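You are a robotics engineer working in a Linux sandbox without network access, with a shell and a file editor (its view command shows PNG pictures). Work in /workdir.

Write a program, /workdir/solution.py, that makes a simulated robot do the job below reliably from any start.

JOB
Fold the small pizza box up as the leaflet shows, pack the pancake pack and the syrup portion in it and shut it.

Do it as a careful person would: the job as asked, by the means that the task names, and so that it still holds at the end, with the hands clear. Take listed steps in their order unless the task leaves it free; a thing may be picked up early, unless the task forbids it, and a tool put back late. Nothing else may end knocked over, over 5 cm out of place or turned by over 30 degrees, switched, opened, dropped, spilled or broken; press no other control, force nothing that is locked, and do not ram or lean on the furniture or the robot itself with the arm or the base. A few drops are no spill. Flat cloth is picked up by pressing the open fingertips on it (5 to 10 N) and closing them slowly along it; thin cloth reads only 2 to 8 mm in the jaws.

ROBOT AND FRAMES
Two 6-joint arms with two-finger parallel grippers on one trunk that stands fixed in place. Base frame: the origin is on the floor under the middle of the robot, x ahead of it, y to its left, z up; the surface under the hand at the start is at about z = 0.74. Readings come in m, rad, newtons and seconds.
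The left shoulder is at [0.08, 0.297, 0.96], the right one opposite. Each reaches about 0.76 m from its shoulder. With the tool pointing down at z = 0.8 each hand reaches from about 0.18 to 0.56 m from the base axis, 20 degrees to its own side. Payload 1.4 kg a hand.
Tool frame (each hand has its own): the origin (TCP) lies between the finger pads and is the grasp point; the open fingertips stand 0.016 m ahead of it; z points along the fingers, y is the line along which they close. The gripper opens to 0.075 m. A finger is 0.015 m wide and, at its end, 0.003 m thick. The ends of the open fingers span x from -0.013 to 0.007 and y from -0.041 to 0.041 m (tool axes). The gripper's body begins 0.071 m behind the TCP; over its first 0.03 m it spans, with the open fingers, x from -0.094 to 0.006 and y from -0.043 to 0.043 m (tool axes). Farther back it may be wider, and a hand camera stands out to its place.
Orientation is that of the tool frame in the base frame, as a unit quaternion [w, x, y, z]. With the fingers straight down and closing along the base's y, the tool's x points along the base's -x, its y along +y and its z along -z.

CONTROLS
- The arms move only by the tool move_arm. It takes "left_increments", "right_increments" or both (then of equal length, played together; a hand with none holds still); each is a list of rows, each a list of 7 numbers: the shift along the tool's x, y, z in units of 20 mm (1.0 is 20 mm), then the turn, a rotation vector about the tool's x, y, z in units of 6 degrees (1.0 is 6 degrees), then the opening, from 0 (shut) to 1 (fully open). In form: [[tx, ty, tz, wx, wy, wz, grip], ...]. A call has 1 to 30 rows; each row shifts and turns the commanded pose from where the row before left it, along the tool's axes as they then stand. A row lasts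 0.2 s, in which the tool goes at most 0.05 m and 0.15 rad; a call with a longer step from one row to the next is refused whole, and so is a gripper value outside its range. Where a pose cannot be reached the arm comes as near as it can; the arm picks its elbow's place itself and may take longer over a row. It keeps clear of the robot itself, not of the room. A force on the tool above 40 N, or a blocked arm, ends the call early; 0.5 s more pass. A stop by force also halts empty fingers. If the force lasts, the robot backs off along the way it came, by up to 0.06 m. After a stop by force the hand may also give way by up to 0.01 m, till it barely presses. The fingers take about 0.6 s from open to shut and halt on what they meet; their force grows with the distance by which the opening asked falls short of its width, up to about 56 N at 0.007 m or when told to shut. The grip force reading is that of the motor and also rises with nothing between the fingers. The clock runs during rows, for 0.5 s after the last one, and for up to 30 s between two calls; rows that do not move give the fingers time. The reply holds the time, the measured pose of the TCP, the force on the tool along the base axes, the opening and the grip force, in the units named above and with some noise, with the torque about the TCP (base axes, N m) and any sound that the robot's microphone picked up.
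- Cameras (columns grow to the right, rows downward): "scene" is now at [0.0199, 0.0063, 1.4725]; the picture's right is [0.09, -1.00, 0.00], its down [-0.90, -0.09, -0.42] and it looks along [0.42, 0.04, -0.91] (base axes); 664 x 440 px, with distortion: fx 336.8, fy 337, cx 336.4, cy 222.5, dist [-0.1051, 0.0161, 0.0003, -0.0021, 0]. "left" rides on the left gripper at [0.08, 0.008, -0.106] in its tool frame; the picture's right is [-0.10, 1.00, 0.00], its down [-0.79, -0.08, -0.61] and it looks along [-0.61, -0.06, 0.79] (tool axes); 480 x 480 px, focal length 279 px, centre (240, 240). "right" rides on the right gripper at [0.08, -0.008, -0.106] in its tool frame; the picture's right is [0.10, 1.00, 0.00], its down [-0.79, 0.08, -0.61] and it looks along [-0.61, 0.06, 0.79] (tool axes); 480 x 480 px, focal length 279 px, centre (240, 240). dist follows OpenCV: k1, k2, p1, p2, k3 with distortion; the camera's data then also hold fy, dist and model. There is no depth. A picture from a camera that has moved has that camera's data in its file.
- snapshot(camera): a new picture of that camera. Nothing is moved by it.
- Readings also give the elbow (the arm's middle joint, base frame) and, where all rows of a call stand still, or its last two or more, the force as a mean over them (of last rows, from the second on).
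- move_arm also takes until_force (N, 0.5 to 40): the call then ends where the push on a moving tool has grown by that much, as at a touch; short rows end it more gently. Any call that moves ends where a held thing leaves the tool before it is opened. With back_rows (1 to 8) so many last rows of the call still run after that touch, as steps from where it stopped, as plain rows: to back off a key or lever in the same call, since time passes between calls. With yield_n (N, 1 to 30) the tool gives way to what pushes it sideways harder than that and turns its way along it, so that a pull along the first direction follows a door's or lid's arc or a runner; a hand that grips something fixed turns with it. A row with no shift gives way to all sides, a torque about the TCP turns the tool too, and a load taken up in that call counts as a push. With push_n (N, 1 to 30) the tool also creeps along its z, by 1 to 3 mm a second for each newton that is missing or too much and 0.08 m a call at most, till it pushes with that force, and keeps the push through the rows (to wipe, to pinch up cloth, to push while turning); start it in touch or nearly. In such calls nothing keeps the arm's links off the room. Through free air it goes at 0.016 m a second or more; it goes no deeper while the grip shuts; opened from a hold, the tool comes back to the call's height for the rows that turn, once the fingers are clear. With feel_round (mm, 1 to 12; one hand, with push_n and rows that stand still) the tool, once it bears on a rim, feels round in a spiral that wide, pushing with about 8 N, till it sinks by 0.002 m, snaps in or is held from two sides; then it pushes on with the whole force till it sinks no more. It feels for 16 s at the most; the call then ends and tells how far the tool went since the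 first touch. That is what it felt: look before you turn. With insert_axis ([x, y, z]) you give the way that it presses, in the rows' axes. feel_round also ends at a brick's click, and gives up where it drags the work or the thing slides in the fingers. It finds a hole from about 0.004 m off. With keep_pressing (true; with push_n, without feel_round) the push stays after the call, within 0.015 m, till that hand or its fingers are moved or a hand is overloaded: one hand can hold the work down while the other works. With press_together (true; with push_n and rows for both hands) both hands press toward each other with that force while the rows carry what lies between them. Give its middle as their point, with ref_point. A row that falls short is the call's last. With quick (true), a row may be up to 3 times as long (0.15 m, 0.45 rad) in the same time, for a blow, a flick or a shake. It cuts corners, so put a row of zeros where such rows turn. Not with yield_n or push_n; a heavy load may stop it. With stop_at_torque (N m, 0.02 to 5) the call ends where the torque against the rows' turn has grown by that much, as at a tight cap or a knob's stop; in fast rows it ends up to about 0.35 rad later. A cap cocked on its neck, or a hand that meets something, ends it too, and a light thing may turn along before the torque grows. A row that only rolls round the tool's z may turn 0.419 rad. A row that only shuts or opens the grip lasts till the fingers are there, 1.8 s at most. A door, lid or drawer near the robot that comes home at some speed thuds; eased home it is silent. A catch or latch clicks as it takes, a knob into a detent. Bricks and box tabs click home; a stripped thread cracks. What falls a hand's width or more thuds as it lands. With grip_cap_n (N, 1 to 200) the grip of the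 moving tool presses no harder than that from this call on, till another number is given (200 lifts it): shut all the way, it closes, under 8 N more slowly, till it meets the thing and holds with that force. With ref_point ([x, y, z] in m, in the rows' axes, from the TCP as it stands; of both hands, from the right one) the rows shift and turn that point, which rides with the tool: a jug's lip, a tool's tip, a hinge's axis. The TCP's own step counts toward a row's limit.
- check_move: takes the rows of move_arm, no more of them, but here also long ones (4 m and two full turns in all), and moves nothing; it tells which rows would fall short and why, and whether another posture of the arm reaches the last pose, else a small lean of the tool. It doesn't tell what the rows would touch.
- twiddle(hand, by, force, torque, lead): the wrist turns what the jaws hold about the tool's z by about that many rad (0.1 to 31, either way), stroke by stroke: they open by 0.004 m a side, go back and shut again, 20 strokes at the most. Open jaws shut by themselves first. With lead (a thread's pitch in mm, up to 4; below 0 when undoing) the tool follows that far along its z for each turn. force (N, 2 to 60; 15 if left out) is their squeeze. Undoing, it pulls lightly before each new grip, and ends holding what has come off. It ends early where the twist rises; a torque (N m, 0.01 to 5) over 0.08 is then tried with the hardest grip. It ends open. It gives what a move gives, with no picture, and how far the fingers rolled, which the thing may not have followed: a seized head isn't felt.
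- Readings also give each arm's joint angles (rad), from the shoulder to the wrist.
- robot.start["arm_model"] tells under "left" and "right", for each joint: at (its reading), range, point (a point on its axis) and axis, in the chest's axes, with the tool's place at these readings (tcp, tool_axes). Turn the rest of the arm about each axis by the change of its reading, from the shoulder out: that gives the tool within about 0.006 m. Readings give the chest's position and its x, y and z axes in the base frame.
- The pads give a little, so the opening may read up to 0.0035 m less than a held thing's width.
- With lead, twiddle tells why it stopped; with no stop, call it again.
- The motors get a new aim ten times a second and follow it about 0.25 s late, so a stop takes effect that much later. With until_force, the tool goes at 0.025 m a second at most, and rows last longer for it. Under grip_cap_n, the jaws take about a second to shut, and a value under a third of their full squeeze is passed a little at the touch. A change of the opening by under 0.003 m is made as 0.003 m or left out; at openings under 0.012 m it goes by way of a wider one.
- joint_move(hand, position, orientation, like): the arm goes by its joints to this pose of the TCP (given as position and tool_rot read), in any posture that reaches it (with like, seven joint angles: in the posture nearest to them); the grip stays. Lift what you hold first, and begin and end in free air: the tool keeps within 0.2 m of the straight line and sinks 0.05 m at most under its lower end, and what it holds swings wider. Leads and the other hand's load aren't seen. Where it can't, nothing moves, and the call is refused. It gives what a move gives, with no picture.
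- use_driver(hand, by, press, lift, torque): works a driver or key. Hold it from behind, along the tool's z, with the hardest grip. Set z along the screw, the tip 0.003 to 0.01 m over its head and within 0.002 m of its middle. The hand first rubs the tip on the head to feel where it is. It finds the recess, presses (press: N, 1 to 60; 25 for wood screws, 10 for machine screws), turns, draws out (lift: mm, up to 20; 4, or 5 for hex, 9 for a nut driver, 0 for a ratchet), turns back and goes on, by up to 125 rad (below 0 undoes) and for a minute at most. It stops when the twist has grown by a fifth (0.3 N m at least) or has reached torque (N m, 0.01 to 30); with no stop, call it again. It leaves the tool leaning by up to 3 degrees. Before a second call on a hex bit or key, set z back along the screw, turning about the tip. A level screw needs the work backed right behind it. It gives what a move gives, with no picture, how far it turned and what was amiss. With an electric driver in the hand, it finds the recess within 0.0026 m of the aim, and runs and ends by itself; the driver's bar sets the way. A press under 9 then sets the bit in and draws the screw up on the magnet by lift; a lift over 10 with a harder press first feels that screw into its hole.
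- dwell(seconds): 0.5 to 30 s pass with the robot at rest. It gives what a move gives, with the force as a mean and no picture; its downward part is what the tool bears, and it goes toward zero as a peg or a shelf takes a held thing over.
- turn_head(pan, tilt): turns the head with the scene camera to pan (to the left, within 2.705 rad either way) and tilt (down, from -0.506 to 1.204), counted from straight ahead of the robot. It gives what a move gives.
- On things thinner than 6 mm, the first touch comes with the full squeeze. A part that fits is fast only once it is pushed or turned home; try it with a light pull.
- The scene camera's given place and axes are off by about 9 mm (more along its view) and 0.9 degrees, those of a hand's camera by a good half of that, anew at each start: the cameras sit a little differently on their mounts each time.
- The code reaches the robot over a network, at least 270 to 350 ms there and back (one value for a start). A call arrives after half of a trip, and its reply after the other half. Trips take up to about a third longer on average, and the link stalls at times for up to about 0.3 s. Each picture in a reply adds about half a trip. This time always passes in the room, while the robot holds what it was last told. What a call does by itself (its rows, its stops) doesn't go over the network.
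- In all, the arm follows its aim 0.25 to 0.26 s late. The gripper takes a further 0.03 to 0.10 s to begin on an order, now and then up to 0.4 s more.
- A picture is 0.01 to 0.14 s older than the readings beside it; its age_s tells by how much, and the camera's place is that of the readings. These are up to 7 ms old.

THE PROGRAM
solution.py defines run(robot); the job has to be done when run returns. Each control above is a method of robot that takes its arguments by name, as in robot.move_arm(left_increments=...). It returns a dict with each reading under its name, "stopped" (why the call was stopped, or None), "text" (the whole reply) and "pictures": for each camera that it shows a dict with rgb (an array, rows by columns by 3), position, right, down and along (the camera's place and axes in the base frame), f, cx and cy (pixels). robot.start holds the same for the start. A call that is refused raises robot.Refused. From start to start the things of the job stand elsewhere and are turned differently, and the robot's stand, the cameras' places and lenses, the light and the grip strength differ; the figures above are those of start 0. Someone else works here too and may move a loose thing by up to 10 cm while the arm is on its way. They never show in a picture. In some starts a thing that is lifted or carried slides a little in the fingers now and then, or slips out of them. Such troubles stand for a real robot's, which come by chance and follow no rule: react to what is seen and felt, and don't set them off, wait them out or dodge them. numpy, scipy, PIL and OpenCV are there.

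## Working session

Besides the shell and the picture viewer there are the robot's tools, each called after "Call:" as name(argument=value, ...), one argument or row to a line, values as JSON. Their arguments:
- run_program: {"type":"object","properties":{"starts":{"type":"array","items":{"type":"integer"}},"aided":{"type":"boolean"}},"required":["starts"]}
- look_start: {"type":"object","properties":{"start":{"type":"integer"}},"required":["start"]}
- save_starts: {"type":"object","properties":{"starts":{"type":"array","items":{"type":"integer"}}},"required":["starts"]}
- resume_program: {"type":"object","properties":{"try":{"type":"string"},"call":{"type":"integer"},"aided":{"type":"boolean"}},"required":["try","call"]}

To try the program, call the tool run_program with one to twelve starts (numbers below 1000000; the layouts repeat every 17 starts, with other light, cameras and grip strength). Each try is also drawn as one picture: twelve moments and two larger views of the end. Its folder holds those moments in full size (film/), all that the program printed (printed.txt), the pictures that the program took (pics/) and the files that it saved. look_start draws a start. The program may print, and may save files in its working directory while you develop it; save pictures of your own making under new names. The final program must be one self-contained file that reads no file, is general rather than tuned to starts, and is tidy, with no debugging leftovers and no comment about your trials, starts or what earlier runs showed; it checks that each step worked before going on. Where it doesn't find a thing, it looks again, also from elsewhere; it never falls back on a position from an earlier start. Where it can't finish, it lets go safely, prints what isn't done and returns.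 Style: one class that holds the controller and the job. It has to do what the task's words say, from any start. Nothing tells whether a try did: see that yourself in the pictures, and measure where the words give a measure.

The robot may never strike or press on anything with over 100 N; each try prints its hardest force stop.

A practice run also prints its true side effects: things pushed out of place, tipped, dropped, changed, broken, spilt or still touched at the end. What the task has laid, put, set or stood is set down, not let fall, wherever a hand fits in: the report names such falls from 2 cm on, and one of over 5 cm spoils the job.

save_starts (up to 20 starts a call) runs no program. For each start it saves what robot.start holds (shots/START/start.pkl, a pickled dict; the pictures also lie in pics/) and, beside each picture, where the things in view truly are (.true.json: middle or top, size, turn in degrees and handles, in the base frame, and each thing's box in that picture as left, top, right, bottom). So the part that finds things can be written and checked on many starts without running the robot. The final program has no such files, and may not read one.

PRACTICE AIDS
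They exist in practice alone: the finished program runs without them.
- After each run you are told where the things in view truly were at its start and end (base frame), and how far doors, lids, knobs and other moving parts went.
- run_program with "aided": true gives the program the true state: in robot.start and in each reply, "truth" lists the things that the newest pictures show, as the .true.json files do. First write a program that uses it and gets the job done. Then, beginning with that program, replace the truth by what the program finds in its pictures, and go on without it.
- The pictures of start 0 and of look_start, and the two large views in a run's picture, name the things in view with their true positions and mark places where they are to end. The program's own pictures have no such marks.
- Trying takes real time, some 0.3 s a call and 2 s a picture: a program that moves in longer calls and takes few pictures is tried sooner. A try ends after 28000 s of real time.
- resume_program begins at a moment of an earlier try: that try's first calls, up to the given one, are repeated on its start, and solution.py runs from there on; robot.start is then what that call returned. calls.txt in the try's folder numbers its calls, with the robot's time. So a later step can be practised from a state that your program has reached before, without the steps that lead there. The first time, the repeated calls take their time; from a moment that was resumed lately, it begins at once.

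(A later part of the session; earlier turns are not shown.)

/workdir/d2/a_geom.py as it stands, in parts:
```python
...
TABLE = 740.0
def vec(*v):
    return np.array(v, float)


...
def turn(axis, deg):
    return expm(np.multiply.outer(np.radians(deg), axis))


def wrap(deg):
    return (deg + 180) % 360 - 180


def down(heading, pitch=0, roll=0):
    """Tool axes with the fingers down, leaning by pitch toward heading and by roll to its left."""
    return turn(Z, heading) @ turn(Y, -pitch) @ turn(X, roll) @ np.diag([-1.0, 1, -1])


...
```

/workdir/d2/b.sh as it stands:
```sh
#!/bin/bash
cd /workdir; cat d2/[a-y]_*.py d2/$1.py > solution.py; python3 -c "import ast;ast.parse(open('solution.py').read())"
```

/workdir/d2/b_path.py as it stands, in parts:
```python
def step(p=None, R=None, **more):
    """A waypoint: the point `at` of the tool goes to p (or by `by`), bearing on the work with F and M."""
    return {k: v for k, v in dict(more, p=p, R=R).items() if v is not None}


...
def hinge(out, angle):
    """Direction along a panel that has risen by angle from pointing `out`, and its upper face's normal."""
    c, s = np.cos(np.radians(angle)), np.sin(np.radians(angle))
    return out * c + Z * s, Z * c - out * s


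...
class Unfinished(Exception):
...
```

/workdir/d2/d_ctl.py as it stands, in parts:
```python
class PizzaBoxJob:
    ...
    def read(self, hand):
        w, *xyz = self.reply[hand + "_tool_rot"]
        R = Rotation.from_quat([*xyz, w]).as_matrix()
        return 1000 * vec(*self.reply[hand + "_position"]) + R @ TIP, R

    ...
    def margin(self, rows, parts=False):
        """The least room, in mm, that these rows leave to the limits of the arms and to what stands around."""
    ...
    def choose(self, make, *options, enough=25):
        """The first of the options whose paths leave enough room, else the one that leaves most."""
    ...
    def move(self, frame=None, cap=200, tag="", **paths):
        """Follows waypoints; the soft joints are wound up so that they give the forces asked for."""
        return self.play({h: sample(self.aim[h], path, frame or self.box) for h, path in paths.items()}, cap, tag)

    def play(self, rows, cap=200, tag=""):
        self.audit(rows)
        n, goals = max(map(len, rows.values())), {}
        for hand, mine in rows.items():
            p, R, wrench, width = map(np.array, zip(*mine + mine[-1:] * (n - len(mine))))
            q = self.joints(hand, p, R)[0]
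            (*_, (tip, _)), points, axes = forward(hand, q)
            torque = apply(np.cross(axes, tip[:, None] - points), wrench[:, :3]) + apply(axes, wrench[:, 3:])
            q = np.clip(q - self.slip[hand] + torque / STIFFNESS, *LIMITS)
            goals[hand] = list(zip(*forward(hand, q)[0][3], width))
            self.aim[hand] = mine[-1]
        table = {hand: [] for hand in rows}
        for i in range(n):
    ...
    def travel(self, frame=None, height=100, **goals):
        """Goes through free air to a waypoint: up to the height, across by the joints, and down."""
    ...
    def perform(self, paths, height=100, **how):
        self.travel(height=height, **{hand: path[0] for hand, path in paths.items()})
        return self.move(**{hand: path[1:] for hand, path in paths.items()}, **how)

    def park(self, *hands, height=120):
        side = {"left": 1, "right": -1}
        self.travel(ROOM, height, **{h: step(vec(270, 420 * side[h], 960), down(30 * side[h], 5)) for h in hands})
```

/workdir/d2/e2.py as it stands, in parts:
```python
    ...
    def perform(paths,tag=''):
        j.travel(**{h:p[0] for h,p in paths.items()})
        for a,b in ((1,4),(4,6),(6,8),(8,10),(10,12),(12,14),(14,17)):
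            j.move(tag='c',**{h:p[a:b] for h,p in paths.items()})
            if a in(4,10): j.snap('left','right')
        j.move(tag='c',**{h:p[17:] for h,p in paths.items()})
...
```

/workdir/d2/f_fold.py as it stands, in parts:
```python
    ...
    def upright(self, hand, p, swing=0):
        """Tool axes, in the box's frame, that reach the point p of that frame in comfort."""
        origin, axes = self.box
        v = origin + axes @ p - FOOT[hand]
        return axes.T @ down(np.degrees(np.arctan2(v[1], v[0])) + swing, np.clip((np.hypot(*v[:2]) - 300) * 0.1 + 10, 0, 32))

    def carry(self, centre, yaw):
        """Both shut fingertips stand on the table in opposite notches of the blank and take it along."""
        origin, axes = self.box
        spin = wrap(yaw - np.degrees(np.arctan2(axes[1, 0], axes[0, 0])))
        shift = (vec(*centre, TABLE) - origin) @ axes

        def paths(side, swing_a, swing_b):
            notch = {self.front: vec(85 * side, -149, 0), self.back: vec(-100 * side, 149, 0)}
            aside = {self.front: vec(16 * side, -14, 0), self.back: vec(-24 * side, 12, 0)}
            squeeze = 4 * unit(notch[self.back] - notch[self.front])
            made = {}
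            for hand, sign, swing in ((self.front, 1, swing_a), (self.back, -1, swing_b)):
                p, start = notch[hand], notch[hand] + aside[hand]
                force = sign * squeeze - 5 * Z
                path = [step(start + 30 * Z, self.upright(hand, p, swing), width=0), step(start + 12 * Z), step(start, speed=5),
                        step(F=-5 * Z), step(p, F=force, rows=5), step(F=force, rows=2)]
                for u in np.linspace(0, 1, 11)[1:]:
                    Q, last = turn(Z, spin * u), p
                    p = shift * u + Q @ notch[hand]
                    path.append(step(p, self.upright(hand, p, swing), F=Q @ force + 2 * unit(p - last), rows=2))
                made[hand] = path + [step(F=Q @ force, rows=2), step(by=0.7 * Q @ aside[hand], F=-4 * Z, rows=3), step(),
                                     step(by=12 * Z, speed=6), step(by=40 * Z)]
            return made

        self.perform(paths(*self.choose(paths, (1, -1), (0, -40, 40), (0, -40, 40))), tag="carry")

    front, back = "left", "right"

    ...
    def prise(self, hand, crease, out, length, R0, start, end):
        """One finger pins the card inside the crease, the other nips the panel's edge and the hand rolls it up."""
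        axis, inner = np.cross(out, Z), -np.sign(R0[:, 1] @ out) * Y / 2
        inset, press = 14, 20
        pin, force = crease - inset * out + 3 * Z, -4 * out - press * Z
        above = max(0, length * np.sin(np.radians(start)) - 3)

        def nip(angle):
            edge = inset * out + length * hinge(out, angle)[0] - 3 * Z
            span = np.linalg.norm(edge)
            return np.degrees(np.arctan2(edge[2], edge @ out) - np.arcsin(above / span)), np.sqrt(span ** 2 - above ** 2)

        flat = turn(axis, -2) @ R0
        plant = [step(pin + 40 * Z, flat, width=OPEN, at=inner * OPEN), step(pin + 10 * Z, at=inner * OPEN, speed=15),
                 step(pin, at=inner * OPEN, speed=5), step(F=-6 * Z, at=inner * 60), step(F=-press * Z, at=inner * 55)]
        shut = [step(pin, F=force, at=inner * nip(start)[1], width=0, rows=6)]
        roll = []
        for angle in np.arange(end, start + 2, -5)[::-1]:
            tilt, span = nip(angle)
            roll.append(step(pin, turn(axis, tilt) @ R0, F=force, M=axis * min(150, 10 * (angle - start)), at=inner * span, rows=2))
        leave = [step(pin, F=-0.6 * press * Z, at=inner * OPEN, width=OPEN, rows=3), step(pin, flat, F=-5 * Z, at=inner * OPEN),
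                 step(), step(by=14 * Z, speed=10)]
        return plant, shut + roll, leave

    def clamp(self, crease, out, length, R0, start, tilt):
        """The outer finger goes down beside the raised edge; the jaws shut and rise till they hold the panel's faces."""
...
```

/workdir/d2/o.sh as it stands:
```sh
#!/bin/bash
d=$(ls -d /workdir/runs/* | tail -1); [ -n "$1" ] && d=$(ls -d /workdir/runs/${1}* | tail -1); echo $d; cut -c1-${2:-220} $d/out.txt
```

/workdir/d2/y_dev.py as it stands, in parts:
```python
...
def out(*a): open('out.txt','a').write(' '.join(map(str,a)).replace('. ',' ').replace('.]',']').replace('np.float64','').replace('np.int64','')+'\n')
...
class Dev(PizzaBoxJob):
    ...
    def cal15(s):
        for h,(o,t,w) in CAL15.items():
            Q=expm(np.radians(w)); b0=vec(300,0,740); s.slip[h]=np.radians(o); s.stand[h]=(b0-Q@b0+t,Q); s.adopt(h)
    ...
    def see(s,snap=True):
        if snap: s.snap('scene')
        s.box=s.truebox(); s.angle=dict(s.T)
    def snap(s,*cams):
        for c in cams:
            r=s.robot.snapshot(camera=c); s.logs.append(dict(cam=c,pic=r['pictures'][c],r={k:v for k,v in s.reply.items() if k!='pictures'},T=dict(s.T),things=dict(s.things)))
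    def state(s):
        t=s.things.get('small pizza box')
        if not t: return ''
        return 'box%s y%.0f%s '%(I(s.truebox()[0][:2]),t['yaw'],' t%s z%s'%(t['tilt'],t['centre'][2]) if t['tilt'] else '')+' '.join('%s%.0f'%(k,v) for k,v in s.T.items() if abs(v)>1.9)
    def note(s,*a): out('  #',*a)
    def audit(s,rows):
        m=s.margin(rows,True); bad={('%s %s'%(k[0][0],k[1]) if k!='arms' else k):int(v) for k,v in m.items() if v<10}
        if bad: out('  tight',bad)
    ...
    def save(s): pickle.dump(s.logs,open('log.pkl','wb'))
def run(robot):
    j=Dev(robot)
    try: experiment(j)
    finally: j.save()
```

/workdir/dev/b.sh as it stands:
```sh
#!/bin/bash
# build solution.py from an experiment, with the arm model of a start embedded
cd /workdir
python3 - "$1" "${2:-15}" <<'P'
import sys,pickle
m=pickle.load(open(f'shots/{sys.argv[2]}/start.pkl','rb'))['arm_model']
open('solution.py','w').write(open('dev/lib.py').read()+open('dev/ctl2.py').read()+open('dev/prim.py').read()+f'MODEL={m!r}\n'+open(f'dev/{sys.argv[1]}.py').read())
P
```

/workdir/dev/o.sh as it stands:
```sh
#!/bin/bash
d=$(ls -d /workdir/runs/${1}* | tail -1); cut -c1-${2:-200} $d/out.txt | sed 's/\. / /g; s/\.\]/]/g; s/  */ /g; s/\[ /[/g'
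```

```bash
cd /workdir; python3 - <<'E'
s=open('d2/f_fold.py').read()
a=s.index("    def carry("); b=s.index("    front, back =")
s=s[:a]+'''    def carried(self, start, centre, yaw):
        """Waypoints that slide the box, held rigidly by the hand at `start`, to a new place on the table."""
        origin, axes = self.box
        spin = wrap(yaw - np.degrees(np.arctan2(axes[1, 0], axes[0, 0])))
        shift = (vec(*centre, TABLE) - origin) @ axes
        n = 2 + int(max(abs(spin) / 3, np.linalg.norm(shift) / 12))
        return [step(shift * u + turn(Z, spin * u) @ start["p"], turn(Z, spin * u) @ start["R"], F=-2 * Z, rows=1)
                for u in np.linspace(0, 1, n)[1:]]

    def pin(self, hand, p, R, press=15):
        """Shut fingertips come down on the card and hold it on the table."""
        return [step(p + 70 * Z, R, width=0), step(p + 12 * Z, speed=25), step(p, speed=5), step(F=-6 * Z), step(F=-press * Z)]

    def unpin(self, hand):
        self.move(**{hand: [step(F=-6 * Z), step(rows=2), step(by=15 * Z, speed=8), step(by=70 * Z)]})

'''+s[b:]
s=s.replace('''            roll.append(step(pin, turn(axis, tilt) @ R0, F=force, M=''','''            ease = np.clip(angle / 35, 0, 1)
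            roll.append(step(pin, turn(axis, tilt) @ R0, F=force + ease * (3 * out + 5 * Z), M=''')
s+='''
    # ---- The ears

    def ear_push(self, side, end, R):
        """A shut fingertip pushes an ear round its upright crease, well past square."""
        up, inward = hinge(side * X, self.angle["RS" if side > 0 else "LS"] + 5)
        foot = vec(81.5 * side, 83.2 * end, 1.5) + 24 * up
        spot = lambda a, off: foot + 32 * (np.cos(a) * end * Y + np.sin(a) * inward * (1, 1, 0.5)) + off * (
            np.sin(a) * end * Y - np.cos(a) * inward * (1, 1, 0))
        path = [step(spot(0, 26) + 50 * Z, R, width=0), step(spot(0, 26), speed=20)]
        path += [step(spot(a, 6), speed=7) for a in np.radians(np.arange(0, 141, 14))]
        return path + [step(rows=2), step(spot(np.radians(100), 8), speed=10), step(spot(np.radians(65), 8), speed=10), step(by=55 * Z, speed=25)]

    def fold_ears(self, end):
        hand, other = (self.back, self.front) if end > 0 else (self.front, self.back)

        def paths(y, swing_other, swing):
            p = vec(0, -end * y, 3)
            made = {hand: [], other: self.pin(other, p, self.upright(other, p, swing_other))}
            for side in (1, -1):
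                made[hand] += self.ear_push(side, end, self.upright(hand, vec(70 * side, 100 * end, 20), swing))
            return made

        made = paths(*self.choose(paths, (55, 110), (0, -30, 30), (0, -30, 30)))
        self.perform({other: made[other]}, tag="hold")
        half = len(made[hand]) // 2
        for path in (made[hand][:half], made[hand][half:]):
            self.perform({hand: path[:-3]}, height=75, tag="ear")
            self.move(tag="ear", **{hand: path[-3:]})
        self.unpin(other)
'''
open('d2/f_fold.py','w').write(s)
E
cat > d2/e3.py <<'E'
def experiment(j):
    j.cal15(); j.see(); h='right'
    R0=down(-90,25); o=vec(-81.5,30,0); a=j.angle['LS']; g=step(o+1.5*Z+31*hinge(-X,a)[0],turn(np.cross(-X,Z),a-90)@R0)
    j.perform({h:[step(g['p']+60*hinge(-X,a)[0],g['R'],width=40),dict(g,speed=15),step(width=0,rows=5)]},tag='grip')
    j.move(tag='shift',**{h:j.carried(g,(400,60),175)+[step(rows=2)]})
    j.move(tag='open',**{h:[step(width=40,rows=3),step(by=60*Z)]}); j.see()
    j.fold_ears(-1); j.see(False)
    j.fold_ears(1); j.park('left','right'); j.see(); out(j.state())
E
d2/b.sh e3
```

```text
(no output)
```

Call:
resume_program(
  try="024_start15",
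  call=44,
  aided=true,
)

```text
start 15: the program ran to its end; ended at 294 s after 28 calls; force stops 1, the hardest at 40 N; side effects: none; picture: runs/026_start15/film.png
truly, at the start (base frame, m): small pizza box middle [0.366, 0.077, 0.741], turned -177.0 degrees; pancake pack middle [0.451, 0.386, 0.751], turned 76.0 degrees; small pizza box inside top [0.366, 0.075, 0.743], turned -177.0 degrees; syrup portion middle [0.339, -0.407, 0.749], turned 131.0 degrees; small pizza box lid flap middle [0.384, -0.244, 0.741], turned to 0.0 degrees (shut 90.0, open 0.0); small pizza box right lid wing middle [0.282, -0.151, 0.741], turned to 0.0 degrees (shut 90.0, open 0.0); small pizza box inner wall middle [0.356, 0.246, 0.741], turned to -0.0 degrees (shut 90.0, open 0.0); small pizza box wall top middle [0.358, 0.218, 0.741], turned to -0.0 degrees (shut 90.0, open 0.0); small pizza box lid middle [0.378, -0.142, 0.741], turned to 0.0 degrees (shut 90.0, open 0.0); small pizza box right front ear middle [0.252, 0.183, 0.741], turned to -0.0 degrees (shut 90.0, open 0.0); small pizza box front wall middle [0.359, 0.189, 0.741], turned to -0.0 degrees (shut 90.0, open 0.0); small pizza box left lid wing middle [0.475, -0.14, 0.741], turned to 0.0 degrees (shut 90.0, open 0.0)
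truly, at the end (base frame, m): small pizza box middle [0.453, 0.098, 0.742], turned 179.0 degrees; pancake pack middle [0.451, 0.386, 0.751], turned 76.0 degrees; small pizza box inside top [0.453, 0.096, 0.743], turned 179.0 degrees; syrup portion middle [0.339, -0.407, 0.749], turned 131.0 degrees; small pizza box right front ear middle [0.367, 0.212, 0.766], turned to 0.5 degrees (shut 90.0, open 0.0); small pizza box inner wall middle [0.456, 0.267, 0.742], turned to 1.1 degrees (shut 90.0, open 0.0); small pizza box wall top middle [0.456, 0.239, 0.742], turned to 0.9 degrees (shut 90.0, open 0.0); small pizza box lid flap middle [0.449, -0.224, 0.742], turned to 0.3 degrees (shut 90.0, open 0.0); small pizza box front wall middle [0.455, 0.21, 0.741], turned to -0.0 degrees (shut 90.0, open 0.0); small pizza box right side middle [0.365, 0.099, 0.766], turned to 74.6 degrees (shut 90.0, open 0.0); small pizza box right lid wing middle [0.353, -0.123, 0.742], turned to 0.2 degrees (shut 90.0, open 0.0); small pizza box left front ear middle [0.548, 0.209, 0.764], turned to 1.1 degrees (shut 90.0, open 0.0); small pizza box lid middle [0.45, -0.121, 0.742], turned to -0.1 degrees (shut 90.0, open 0.0)
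truly, parts that move: small pizza box lid flap turns from 90 (shut) to 0 (open) degrees: 0 at the start, 0 to 0.3 on the way, 0.3 at the end; small pizza box right lid wing turns from 90 (shut) to 0 (open) degrees: 0 at the start, 0 to 0.6 on the way, 0.2 at the end; small pizza box inner wall turns from 90 (shut) to 0 (open) degrees: -0 at the start, -0 to 1.4 on the way, 1.1 at the end; small pizza box wall top turns from 90 (shut) to 0 (open) degrees: -0 at the start, -0.1 to 1 on the way, 0.9 at the end; small pizza box lid turns from 90 (shut) to 0 (open) degrees: 0 at the start, -0.2 to 0.9 on the way, -0.1 at the end; small pizza box right front ear turns from 90 (shut) to 0 (open) degrees: -0 at the start, -7.3 to 1.3 on the way, 0.5 at the end; small pizza box front wall turns from 90 (shut) to 0 (open) degrees: -0 at the start, -0.3 to 0.5 on the way, -0 at the end; small pizza box left lid wing turns from 90 (shut) to 0 (open) degrees: 0 at the start, 0 to 0.5 on the way, 0.5 at the end
```

```bash
cd /workdir; d2/o.sh
```

```text
/workdir/runs/026_start15
grip[3] r[-90 30 36] e[-1 0 5] F[0 -1 -1] w2/58 | box[348 97] y162 LS77 RS74 
  tight {'r reach': -57, 'r joints': 9}
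shift[4] r[-136 51 20] e[18 23 -11] F[1 1 1] w2/58 | box[416 70] y175 t7 z0.764 LS77 RS74 
  tight {'r reach': -88, 'r joints': -6}
open[5] r[-141 44 80] e[13 15 -12] F[2 1 1] w40/0 | box[422 75] y175 LS77 RS74 
  # choose ((30.32294515652798), (110, 0, 0))
  tight {'r reach': -94, 'r joints': -8}
travel[7] r[0 110 79] e[0 0 6] F[-2 -1 1] | box[422 75] y175 LS77 RS74 [('stopped in row 16 (right ', 'the arm was blocked; the commanded pose is now the measured one')]
hold[8] r[75 176 1] e[75 66 -2] F[-5 -5 -34] r[14 -16 0] | box[422 75] y175 LS77 RS74 
ear[10] l[73 -68 27] e[12 -5 0] F[-1 0 -1] r[-1 -3 0] | box[423 75] y175 LS77 RS118 
ear[11] l[63 -101 81] e[2 3 -2] F[0 -1 1] | box[423 75] y175 LS77 RS75 
ear[13] l[-74 -74 37] e[-14 -11 10] F[0 2 -1] r[-2 3 1] | box[423 75] y175 LS115 RS75 
ear[14] l[-58 -102 80] e[1 2 -2] F[0 0 2] | box[420 77] y176 LS77 RS75 
[15] r[61 164 3] e[61 54 -85] F[-1 0 0] r[12 -13 0] | box[446 96] y176 LS77 RS74 [('stopped in row 6 (right h', 'the force on the tool passed its limit at 40 N (the readings are from ')]
  # choose ((60.12317930805172), (110, 0, 0))
hold[17] l[6 -106 -1] e[6 4 -4] F[1 0 -14] | box[446 97] y176 LS77 RS74 
ear[21] r[74 77 22] e[13 14 -5] F[-2 -3 0] r[3 -3 0] | box[451 99] y178 LS77 RS108 
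ear[22] r[64 100 79] e[4 -4 -4] F[0 0 1] | box[453 98] y179 LS77 RS75 
ear[24] r[-60 63 30] e[0 1 3] F[-1 -1 0] | box[453 98] y179 LS62 RS75 
ear[25] r[-58 103 78] e[1 -1 -4] F[2 1 1] | box[453 98] y179 LS62 RS75 
box[453 98] y179 LS62 RS75
```

```bash
cd /workdir; python3 - <<'E'
s=open('d2/f_fold.py').read()
a=s.index("    def ear_push(")
s=s[:a]+'''    def twist(self, foot, up, along, inward, radius, depth, flip, lean, start, end, moment):
        """Takes a flap from the end of its crease and twists it. The flap points `along` at 0 and `inward` at 90."""
        axis = np.cross(along, inward)
        fingers = -up * np.cos(np.radians(lean)) - along * np.sin(np.radians(lean))
        R0 = np.c_[np.cross(flip * inward, fingers), flip * inward, fingers]
        held = lambda a, **more: step(foot + turn(axis, a) @ along * radius, turn(axis, a) @ R0, **more)
        first = held(start)
        take = [step(first["p"] - first["R"][:, 2] * (depth + 15), first["R"], width=36), dict(first, speed=15), step(width=0, rows=4)]
        fold = [held(a, M=axis * min(moment, moment * (a - start) / 30), rows=1) for a in np.linspace(start, end, int((end - start) / 6) + 2)[1:]]
        rest = max(start, 0.6 * end)
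        leave = [held(a, rows=1) for a in np.linspace(end, rest, int((end - rest) / 6) + 2)[1:]]
        return take, fold + [step(M=axis * moment, rows=3)], leave + [step(width=26, rows=3), step(by=-leave[-1]["R"][:, 2] * (depth + 15), speed=20)]

    def fold_ear(self, side, end, top=135):
        name = ("R" if side > 0 else "L") + ("B" if end > 0 else "F")
        up, inward = hinge(side * X, min(84, self.angle[name[0] + "S"] + 5))
        foot = vec(81.5 * side, 83.2 * end, 1.5) + 24 * up

        def parts(hand, flip, lean):
            return self.twist(foot, up, end * Y, inward, 38, 25, flip, lean, self.angle[name], top, 80)

        hand = self.back if end > 0 else self.front
        option = self.choose(lambda *o: {hand: sum(parts(*o), [])}, [hand], (1, -1), (0, 15, -15, 25, -25))
        take, fold, leave = parts(*option)
        self.perform({hand: take}, height=80, tag="take")
        for i in range(0, len(fold), 6):
            self.move(tag="twist", **{hand: fold[i:i + 6]})
            self.note(self.reply[hand + "_moment"])
        self.move(tag="leave", **{hand: leave})

    def hold(self, hand, p, press=15):
        make = lambda swing: {hand: self.pin(hand, p, self.upright(hand, p, swing), press)}
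        self.perform(make(*self.choose(make, (0, -30, 30))), tag="hold")
'''
open('d2/f_fold.py','w').write(s)
s=open('d2/d_ctl.py').read()
s=s.replace('''        self.travel(height=height, **{hand: path[0] for hand, path in paths.items()})
''','''        if not any(self.travel(height=height, **{hand: path[0] for hand, path in paths.items()}) for _ in range(2)):
            raise Unfinished("the way is blocked")
''')
s=s.replace('''        self.audit(rows)
''','''        self.audit(rows)
        if self.margin(rows) < -15:
            raise Unfinished("there is no room for the next move")
''')
open('d2/d_ctl.py','w').write(s)
s=open('d2/y_dev.py').read()
s=s.replace("    finally: j.save()","    except Unfinished as e: out('UNFINISHED',e)\n    finally: j.save()")
open('d2/y_dev.py','w').write(s)
E
cat > d2/e3.py <<'E'
def experiment(j):
    j.cal15(); j.see(); h='right'
    R0=down(-90,25); o=vec(81.5,30,0); a=j.angle['RS']; g=step(o+1.5*Z+31*hinge(X,a)[0],turn(np.cross(X,Z),a-90)@R0)
    j.perform({h:[step(g['p']+60*hinge(X,a)[0],g['R'],width=40),dict(g,speed=15),step(width=0,rows=5)]},tag='grip')
    j.move(tag='shift',**{h:j.carried(g,(390,50),172)+[step(rows=2)]})
    j.move(tag='open',**{h:[step(width=40,rows=3),step(by=60*Z)]}); j.see()
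    j.hold('right',vec(0,120,3))
    for side in (1,-1): j.see(False); j.fold_ear(side,-1)
    j.unpin('right'); j.hold('left',vec(0,-110,3)); j.see()
    for side in (1,-1): j.see(False); j.fold_ear(side,1)
    j.unpin('left'); j.park('left','right'); j.see(); out(j.state())
E
d2/b.sh e3
```

```text
(no output)
```

Call:
resume_program(
  try="024_start15",
  call=44,
  aided=true,
)

```text
start 15: the program ran to its end; ended at 281 s after 26 calls; force stops 0; side effects: pancake box front is still touched; picture: runs/027_start15/film.png
truly, at the start (base frame, m): small pizza box middle [0.366, 0.077, 0.741], turned -177.0 degrees; pancake pack middle [0.451, 0.386, 0.751], turned 76.0 degrees; small pizza box inside top [0.366, 0.075, 0.743], turned -177.0 degrees; syrup portion middle [0.339, -0.407, 0.749], turned 131.0 degrees; small pizza box lid flap middle [0.384, -0.244, 0.741], turned to 0.0 degrees (shut 90.0, open 0.0); small pizza box right lid wing middle [0.282, -0.151, 0.741], turned to 0.0 degrees (shut 90.0, open 0.0); small pizza box inner wall middle [0.356, 0.246, 0.741], turned to -0.0 degrees (shut 90.0, open 0.0); small pizza box wall top middle [0.358, 0.218, 0.741], turned to -0.0 degrees (shut 90.0, open 0.0); small pizza box lid middle [0.378, -0.142, 0.741], turned to 0.0 degrees (shut 90.0, open 0.0); small pizza box right front ear middle [0.252, 0.183, 0.741], turned to -0.0 degrees (shut 90.0, open 0.0); small pizza box front wall middle [0.359, 0.189, 0.741], turned to -0.0 degrees (shut 90.0, open 0.0); small pizza box left lid wing middle [0.475, -0.14, 0.741], turned to 0.0 degrees (shut 90.0, open 0.0)
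truly, at the end (base frame, m): small pizza box middle [0.389, 0.056, 0.741], turned 172.0 degrees; pancake pack middle [0.451, 0.386, 0.751], turned 76.0 degrees; small pizza box inside top [0.389, 0.054, 0.743], turned 172.0 degrees; syrup portion middle [0.339, -0.407, 0.749], turned 131.0 degrees; small pizza box front wall middle [0.404, 0.167, 0.741], turned to -0.0 degrees (shut 90.0, open 0.0); small pizza box wall top middle [0.408, 0.196, 0.741], turned to 0.1 degrees (shut 90.0, open 0.0); small pizza box right front ear middle [0.341, 0.156, 0.773], turned to 70.6 degrees (shut 90.0, open 0.0); small pizza box inner wall middle [0.412, 0.224, 0.742], turned to -0.0 degrees (shut 90.0, open 0.0); small pizza box left front ear middle [0.461, 0.14, 0.773], turned to 71.3 degrees (shut 90.0, open 0.0); small pizza box back wall middle [0.375, -0.055, 0.742], turned to -0.0 degrees (shut 90.0, open 0.0); small pizza box right back ear middle [0.287, -0.043, 0.766], turned to -0.8 degrees (shut 90.0, open 0.0); small pizza box left back ear middle [0.461, -0.067, 0.766], turned to 0.3 degrees (shut 90.0, open 0.0); small pizza box right side middle [0.302, 0.067, 0.766], turned to 74.8 degrees (shut 90.0, open 0.0); small pizza box lid middle [0.36, -0.162, 0.741], turned to 0.0 degrees (shut 90.0, open 0.0); small pizza box left side middle [0.476, 0.044, 0.767], turned to 77.1 degrees (shut 90.0, open 0.0); small pizza box right lid wing middle [0.264, -0.152, 0.742], turned to 0.1 degrees (shut 90.0, open 0.0)
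truly, parts that move: small pizza box lid flap turns from 90 (shut) to 0 (open) degrees: 0 at the start, 0 to 0 on the way, 0 at the end; small pizza box right lid wing turns from 90 (shut) to 0 (open) degrees: 0 at the start, 0 to 0.1 on the way, 0.1 at the end; small pizza box inner wall turns from 90 (shut) to 0 (open) degrees: -0 at the start, -0 to -0 on the way, -0 at the end; small pizza box wall top turns from 90 (shut) to 0 (open) degrees: -0 at the start, -0.1 to 0.1 on the way, 0.1 at the end; small pizza box lid turns from 90 (shut) to 0 (open) degrees: 0 at the start, -0.1 to 0.3 on the way, 0 at the end; small pizza box right front ear turns from 90 (shut) to 0 (open) degrees: -0 at the start, -1.7 to 133.7 on the way, 70.6 at the end; small pizza box front wall turns from 90 (shut) to 0 (open) degrees: -0 at the start, -0 to 0.2 on the way, -0 at the end; small pizza box left lid wing turns from 90 (shut) to 0 (open) degrees: 0 at the start, 0 to 0.5 on the way, 0.5 at the end
```

```bash
cd /workdir; d2/o.sh
```

```text
/workdir/runs/027_start15
grip[3] r[89 30 36] e[-1 0 5] F[1 -1 -1] w2/58 | box[348 97] y162 LS77 RS73 
shift[4] r[30 73 35] e[1 -3 4] F[-1 -1 -1] w2/58 | box[389 56] y173 t1 z0.742 LS77 RS74 
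open[5] r[30 78 90] e[1 1 -1] F[0 0 2] w40/0 | box[389 56] y173 LS77 RS74 
  # choose ((72.3389896613578), (0,))
hold[8] r[3 125 3] e[3 5 0] F[-1 -1 -14] | box[389 56] y173 LS77 RS74 
  # choose ((20.117301583008924), ('left', -1, 0))
take[10] l[89 -122 26] e[2 0 1] F[1 1 0] w2/58 | box[389 56] y172 LS77 RS78 
twist[11] l[67 -114 30] e[1 0 1] F[0 0 1] w2/58 | box[389 56] y172 LS77 RS78 RF33 
  # [0.0, -0.01, 0.04]
twist[12] l[52 -96 33] e[1 0 1] F[-1 1 1] w2/58 | box[389 56] y172 LS77 RS78 RF69 
  # [0.02, -0.05, 0.11]
twist[13] l[50 -73 34] e[-1 0 2] F[-1 0 1] w2/58 | box[389 56] y172 LS77 RS78 RF104 
  # [0.16, -0.08, 0.12]
twist[14] l[59 -55 33] e[-1 1 2] F[0 0 -1] w2/58 | box[389 56] y172 LS77 RS78 RF134 
  # [0.2, 0.03, 0.08]
leave[15] l[59 -91 70] e[2 -2 -2] F[1 0 0] w26/0 | box[389 56] y172 LS77 RS75 RF71 
  # choose ((18.255624569199774), ('left', -1, 0))
take[17] l[-85 -121 30] e[0 0 4] F[-1 -1 -1] w2/58 | box[389 56] y172 LS82 RS75 RF71 
twist[18] l[-65 -114 33] e[-1 0 4] F[4 -1 -2] w2/58 | box[389 56] y172 LS82 LF35 RS75 RF71 
  # [-0.04, 0.01, -0.02]
twist[19] l[-51 -97 34] e[-1 -1 4] F[4 0 -2] w2/58 | box[389 56] y172 LS83 LF70 RS75 RF71 
  # [-0.08, 0.01, -0.05]
twist[20] l[-49 -74 34] e[-1 -1 4] F[2 0 -1] w2/58 | box[389 56] y172 LS83 LF106 RS75 RF71 
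  # [-0.09, 0.01, -0.04]
twist[21] l[-59 -58 33] e[0 -1 4] F[3 -1 -1] w2/58 | box[389 56] y172 LS83 LF135 RS75 RF71 
  # [-0.07, 0.02, 0.03]
leave[22] l[-52 -88 68] e[1 1 -2] F[-3 1 1] w26/0 | box[389 56] y172 LS77 LF71 RS75 RF71 
  # choose ((77.43331283989505), (0,))
hold[25] l[4 -109 0] e[4 1 -3] F[1 0 -12] | box[389 56] y172 LS77 LF71 RS75 RF71 
  # choose ((-40.90885845149717), ('right', 1, 15))
  tight {'r joints': -39}
UNFINISHED there is no room for the next move
```

```bash
cd /workdir; python3 - <<'E'
s=open('d2/f_fold.py').read()
a=s.index("    def fold_ear(")
s=s[:a]+'''    def fold_ear(self, side, end):
        name = ("R" if side > 0 else "L") + ("B" if end > 0 else "F")
        hand = self.back if end > 0 else self.front
        for attempt in range(4):
            self.see(False)
            if self.angle[name] > 62:
                return
            up, inward = hinge(side * X, min(84, self.angle[name[0] + "S"] + 3))
            foot = vec(81.5 * side, 83.2 * end, 1.5) + 24 * up
            parts = lambda top, lean, flip: self.twist(foot, up, end * Y, inward, 38, 25, flip, lean, self.angle[name], top, 60)
            option = self.choose(lambda *o: {hand: sum(parts(*o), [])}, (140, 128, 105, 85, 65), (0, 15, -15), (1, -1), enough=12)
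            take, fold, leave = parts(*option)
            self.perform({hand: take + fold}, height=80, tag="twist")
            self.move(tag="leave", **{hand: leave})

    def holding(self, hand, p, away=0, swing=0, press=15):
        """A hold on the card at p, the hand leaning by `away` toward its own end of the box."""
        return self.pin(hand, p, turn(X, away if hand == self.front else -away) @ self.upright(hand, p, swing), press)

    def hold(self, hand, p):
        make = lambda swing: {hand: self.holding(hand, p, 0, swing)}
        self.perform(make(*self.choose(make, (0, -30, 30))), tag="hold")

    # ---- The front wall

    def chain(self, wall, bend, reach, off=0):
        """The point `reach` along the inner wall and `off` its outer face, for the front wall's angle and the bend at its top."""
        along, inward = hinge(-Y, wall + bend)
        return vec(0, -86.5, 1.5) + 51 * hinge(-Y, wall)[0] + 6.9 * hinge(-Y, wall + bend / 2)[0] + reach * along - off * inward

    def raise_front(self, R0, reach, bend0, bend1=45):
        path = []
        for u in np.linspace(0, 1, 15)[1:]:
            wall, bend = 92 * u, bend0 + (bend1 - bend0) * u
            path.append(step(self.chain(wall, bend, reach), turn(-X, wall + bend - 90) @ R0, M=-X * 100, F=hinge(-Y, wall)[1], rows=1))
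        return path + [step(M=-X * 100, F=2 * Y, rows=3)]

    def roll_front(self, R0, wall0, bend0):
        """The inner finger pushes the inner wall over and down, while the outer one comes to back the front wall."""
        inner = np.sign(R0[:, 1] @ Y) * Y / 2
        start = self.chain(wall0, bend0, 30, 18)
        path = [step(start + vec(0, -15, 45), turn(X, 25) @ R0, width=46, at=inner * 46), step(start, at=inner * 46, speed=15)]
        for u in np.linspace(0, 1, 8):
            wall, bend = wall0 + (90 - wall0) * u, bend0 + (max(60, bend0) - bend0) * u
            path.append(step(self.chain(wall, bend, 30, 4), at=inner * 46, F=2.5 * u * hinge(-Y, wall + bend)[1], rows=1))
        for bend in np.arange(70, 151, 8):
            tip, tilt = self.chain(90, bend, 30, 2), np.interp(bend, (95, 150), (25, 5))
            width = max((tip[1] + 87) / np.cos(np.radians(tilt)), np.interp(bend, (75, 95), (46, 0)))
            path.append(step(tip, turn(X, tilt) @ R0, at=inner * width, width=width, F=-Z * np.interp(bend, (70, 90, 150), (5, 6, 4)), rows=2))
        return path, [step(vec(0, -83, 20), R0, width=0, F=-3 * Z, rows=5), step(F=-3 * Z, rows=3)]
'''
open('d2/f_fold.py','w').write(s)
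E
cat > d2/e4.py <<'E'
def experiment(j):
    j.cal15(); j.see()
    j.hold('left',vec(0,-110,3))
    for side in (1,-1): j.fold_ear(side,1)
    j.unpin('left'); j.park('right'); j.see(); out(j.state())
    h='left'; o=vec(0,-141,0); u=-Y; R0=down(180,15)
    for k in range(4):
        a=max(0,j.angle['IW']+j.angle['WT'])
        if a>17: break
        plant,roll,leave=j.prise(h,o,u,52,R0,a,min(62,2*a+40))
        j.perform({h:plant},height=40 if k else 100); j.move(cap=14,tag='roll',**{h:roll}); j.move(tag='free',**{h:leave}); j.see(False)
    path,r=j.clamp(o,u,52,R0,a,30)
    j.perform({h:path},height=40,tag='clamp')
    up=j.raise_front(R0,r-3.4,60)
    make=lambda y,away,swing:{'right':j.holding('right',vec(0,y,3),away,swing,18),h:up}
    opt=j.choose(make,(60,72),(0,15,30),(0,30,-30),enough=20)
    j.perform({'right':make(*opt)['right']},tag='hold')
    j.move(tag='up',**{h:up[:7]}); j.move(tag='up',**{h:up[7:]}); j.snap('scene')
    j.move(tag='back',**{h:[step(j.chain(60,35,r-3.4),turn(-X,5)@R0,rows=6),step(width=50,rows=3),step(by=45*Z)]}); j.see(False)
    a,b=j.roll_front(R0,j.angle['FW'],j.angle['IW']+j.angle['WT'])
    j.perform({h:a[:10]},tag='push')
    for i in range(10,len(a),3): j.move(tag='over',**{h:a[i:i+3]})
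    j.snap('left')
    j.move(tag='click',**{h:b})
    j.move(tag='off',**{h:[step(width=40,rows=3),step(by=70*Z)]})
    j.unpin('right'); j.snap('left','right'); j.park('left','right'); j.see(); out(j.state())
E
d2/b.sh e4
```

```text
(no output)
```

Call:
resume_program(
  try="027_start15",
  call=67,
  aided=true,
)

```text
start 15: the program ran to its end; ended at 448 s after 47 calls; force stops 0; side effects: pancake box is still touched; pancake box inner is still touched; picture: runs/028_start15/film.png
truly, at the start (base frame, m): small pizza box middle [0.366, 0.077, 0.741], turned -177.0 degrees; pancake pack middle [0.451, 0.386, 0.751], turned 76.0 degrees; small pizza box inside top [0.366, 0.075, 0.743], turned -177.0 degrees; syrup portion middle [0.339, -0.407, 0.749], turned 131.0 degrees; small pizza box lid flap middle [0.384, -0.244, 0.741], turned to 0.0 degrees (shut 90.0, open 0.0); small pizza box right lid wing middle [0.282, -0.151, 0.741], turned to 0.0 degrees (shut 90.0, open 0.0); small pizza box inner wall middle [0.356, 0.246, 0.741], turned to -0.0 degrees (shut 90.0, open 0.0); small pizza box wall top middle [0.358, 0.218, 0.741], turned to -0.0 degrees (shut 90.0, open 0.0); small pizza box lid middle [0.378, -0.142, 0.741], turned to 0.0 degrees (shut 90.0, open 0.0); small pizza box right front ear middle [0.252, 0.183, 0.741], turned to -0.0 degrees (shut 90.0, open 0.0); small pizza box front wall middle [0.359, 0.189, 0.741], turned to -0.0 degrees (shut 90.0, open 0.0); small pizza box left lid wing middle [0.475, -0.14, 0.741], turned to 0.0 degrees (shut 90.0, open 0.0)
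truly, at the end (base frame, m): small pizza box middle [0.391, 0.04, 0.741], turned 174.0 degrees; pancake pack middle [0.451, 0.386, 0.751], turned 76.0 degrees; small pizza box inside top [0.391, 0.038, 0.743], turned 174.0 degrees; syrup portion middle [0.339, -0.407, 0.749], turned 131.0 degrees; small pizza box inner wall middle [0.404, 0.17, 0.8], turned to 49.5 degrees (shut 90.0, open 0.0); small pizza box back wall middle [0.38, -0.072, 0.741], turned to 0.2 degrees (shut 90.0, open 0.0); small pizza box wall top middle [0.404, 0.17, 0.773], turned to 11.7 degrees (shut 90.0, open 0.0); small pizza box left back ear middle [0.444, -0.064, 0.772], turned to 59.1 degrees (shut 90.0, open 0.0); small pizza box right back ear middle [0.316, -0.051, 0.773], turned to 58.7 degrees (shut 90.0, open 0.0); small pizza box front wall middle [0.402, 0.147, 0.756], turned to 34.5 degrees (shut 90.0, open 0.0); small pizza box right front ear middle [0.338, 0.139, 0.774], turned to 69.8 degrees (shut 90.0, open 0.0); small pizza box left front ear middle [0.461, 0.127, 0.773], turned to 67.9 degrees (shut 90.0, open 0.0); small pizza box left side middle [0.478, 0.031, 0.766], turned to 76.9 degrees (shut 90.0, open 0.0); small pizza box right side middle [0.302, 0.048, 0.766], turned to 72.4 degrees (shut 90.0, open 0.0); small pizza box lid middle [0.369, -0.179, 0.742], turned to -0.2 degrees (shut 90.0, open 0.0); small pizza box right lid wing middle [0.272, -0.172, 0.742], turned to 0.1 degrees (shut 90.0, open 0.0)
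truly, parts that move: small pizza box lid flap turns from 90 (shut) to 0 (open) degrees: 0 at the start, 0 to 0 on the way, 0 at the end; small pizza box right lid wing turns from 90 (shut) to 0 (open) degrees: 0 at the start, 0 to 0.1 on the way, 0.1 at the end; small pizza box inner wall turns from 90 (shut) to 0 (open) degrees: -0 at the start, -0 to 52.3 on the way, 49.5 at the end; small pizza box wall top turns from 90 (shut) to 0 (open) degrees: -0 at the start, -0.3 to 11.7 on the way, 11.7 at the end; small pizza box lid turns from 90 (shut) to 0 (open) degrees: 0 at the start, -0.6 to 0.3 on the way, -0.2 at the end; small pizza box right front ear turns from 90 (shut) to 0 (open) degrees: -0 at the start, -1.7 to 133.7 on the way, 69.8 at the end; small pizza box front wall turns from 90 (shut) to 0 (open) degrees: -0 at the start, -0.1 to 34.5 on the way, 34.5 at the end; small pizza box left lid wing turns from 90 (shut) to 0 (open) degrees: 0 at the start, 0 to 0.5 on the way, 0.4 at the end
```

```bash
cd /workdir; d2/o.sh; tail -5 runs/027*/calls.txt
```

```text
/workdir/runs/028_start15
  # choose ((77.4333128398954), (0,))
hold[3] l[6 -111 0] e[6 -1 -3] F[-1 -1 -11] | box[389 56] y172 LF71 LS77 RF71 RS75 
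  # choose ((18.634234584577836), (85, -15, -1))
twist[5] r[44 91 40] e[-6 5 7] F[-1 -4 -4] w3/58 | box[396 58] y176 t1 z0.743 LF71 LS77 RB79 RF70 RS66 
leave[6] r[70 102 67] e[-3 1 0] F[0 0 1] w26/0 | box[396 59] y176 LF71 LS77 RB40 RF70 RS67 
  # choose ((37.15857784618332), (105, 0, 1))
twist[8] r[54 72 40] e[-2 -2 3] F[0 0 0] w2/58 | box[396 60] y176 LF71 LS77 RB105 RF70 RS70 
leave[9] r[72 101 73] e[1 1 -1] F[0 1 1] w26/0 | box[396 60] y176 LF71 LS77 RB54 RF70 RS70 
  # choose ((37.60061024665083), (105, 0, 1))
twist[11] r[53 72 38] e[-1 -1 3] F[-1 1 0] w2/58 | box[395 60] y176 LF71 LS77 RB105 RF70 RS71 
leave[12] r[68 101 72] e[0 0 -1] F[0 1 2] w26/0 | box[395 60] y176 LF71 LS77 RB58 RF70 RS71 
  # choose ((38.37625104866942), (105, 0, 1))
twist[14] r[52 72 37] e[-1 -2 2] F[0 1 0] w2/58 | box[395 60] y175 LF71 LS77 RB105 RF70 RS72 
leave[15] r[66 100 72] e[-1 0 0] F[1 0 -1] w26/0 | box[395 60] y175 LF71 LS77 RB59 RF70 RS72 
  # choose ((15.202098305900458), (105, 15, 1))
  tight {'r joints': 4}
twist[17] r[-46 68 36] e[4 -5 5] F[-1 0 -1] w2/58 | box[394 61] y175 LF71 LS80 RB59 LB104 RF70 RS72 
leave[18] r[-50 103 69] e[0 -2 -1] F[-3 -3 1] w26/0 | box[394 61] y175 LF71 LS77 RB59 LB54 RF70 RS72 
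  # choose ((44.71440126113508), (105, 15, 1))
twist[20] r[-52 70 36] e[-3 -4 5] F[-1 2 -1] w2/58 | box[394 61] y175 LF71 LS79 RB59 LB104 RF70 RS72 
leave[21] r[-49 106 69] e[1 1 -2] F[0 0 1] w26/0 | box[394 61] y175 LF71 LS77 RB59 LB57 RF70 RS72 
  # choose ((44.714401261135215), (105, 15, 1))
twist[23] r[-53 69 35] e[-4 -4 4] F[1 2 -1] w2/58 | box[394 61] y175 LF71 LS79 RB59 LB104 RF70 RS72 
leave[24] r[-48 103 70] e[1 -2 -1] F[-4 -2 1] w26/0 | box[394 61] y175 LF71 LS77 RB59 LB59 RF70 RS72 
  # choose ((44.714401261135215), (105, 15, 1))
twist[26] r[-53 70 35] e[-4 -4 4] F[1 3 -1] w2/58 | box[394 61] y175 LF71 LS79 RB59 LB104 RF70 RS72 
leave[27] r[-49 105 69] e[0 0 -1] F[-1 0 1] w26/0 | box[394 61] y175 LF71 LS77 RB59 LB60 RF70 RS72 
box[394 61] y175 LF71 LS77 RB59 LB60 RF70 RS72
roll[33] l[8 -162 14] e[8 -8 -4] F[0 4 -10] w45/10 | box[394 61] y175 LF71 LS77 WT10 RB59 LB59 RF70 IW24 RS72 
free[34] l[1 -165 16] e[1 -1 1] F[0 -1 1] w75/0 | box[394 57] y175 LF69 LS77 RB59 LB59 RF70 IW6 RS72 
roll[37] l[7 -159 16] e[7 -8 -5] F[0 4 -11] w44/9 | box[393 57] y175 LF69 LS77 WT8 RB59 LB59 RF70 IW39 RS72 
free[38] l[1 -166 18] e[1 -1 2] F[1 0 0] w75/0 | box[393 55] y175 LF68 LS77 RB59 LB59 RF70 IW14 RS72 
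roll[41] l[7 -158 17] e[7 -9 -4] F[-1 4 -11] w43/10 | box[393 56] y175 LF68 LS77 WT6 RB59 LB59 RF70 IW52 RS72 
free[42] l[1 -166 17] e[1 -2 2] F[0 0 1] w75/0 | box[393 52] y175 LF68 LS77 RB59 LB59 RF70 IW23 RS72 
clamp[44] l[2 -157 32] e[2 -1 4] F[0 0 -5] w2/58 | box[391 40] y174 LF68 LS77 WT7 RB59 LB59 RF70 IW48 RS72 
  # choose ((-28.84624872245579), (72, 30, 0))
  tight {'r table': 5}
hold[46] r[1 78 2] e[1 6 -1] F[-1 -2 -22] | box[391 39] y174 LF68 LS77 WT8 RB59 LB59 RF70 IW48 RS72 
up[47] l[0 -117 75] e[0 3 3] F[0 2 0] w2/58 | box[391 40] y174 LF68 FW34 LS77 WT12 RB59 LB59 RF70 IW50 RS72 
  tight {'arms': -28}
UNFINISHED there is no room for the next move
66 271.3 s move_arm
67 274.0 s move_arm
68 277.7 s move_arm
69 280.7 s move_arm
70 281.1 s snapshot
```

```bash
cd /workdir; ls; ls d2; ls runs | tail -5; wc -l d2/*.py
```

```text
d2
dev
pics
runs
shots
solution.py
start0
tmp
a_geom.py
b.sh
b_path.py
blk.py
d_ctl.py
e1.py
e2.py
e3.py
e4.py
f_fold.py
m.py
o.sh
ovl.py
y_dev.py
024_start15
025_start15
026_start15
027_start15
028_start15
   99 d2/a_geom.py
   42 d2/b_path.py
   13 d2/blk.py
  162 d2/d_ctl.py
   24 d2/e1.py
   10 d2/e2.py
   11 d2/e3.py
   26 d2/e4.py
  141 d2/f_fold.py
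   11 d2/m.py
   18 d2/ovl.py
   58 d2/y_dev.py
  615 total
```

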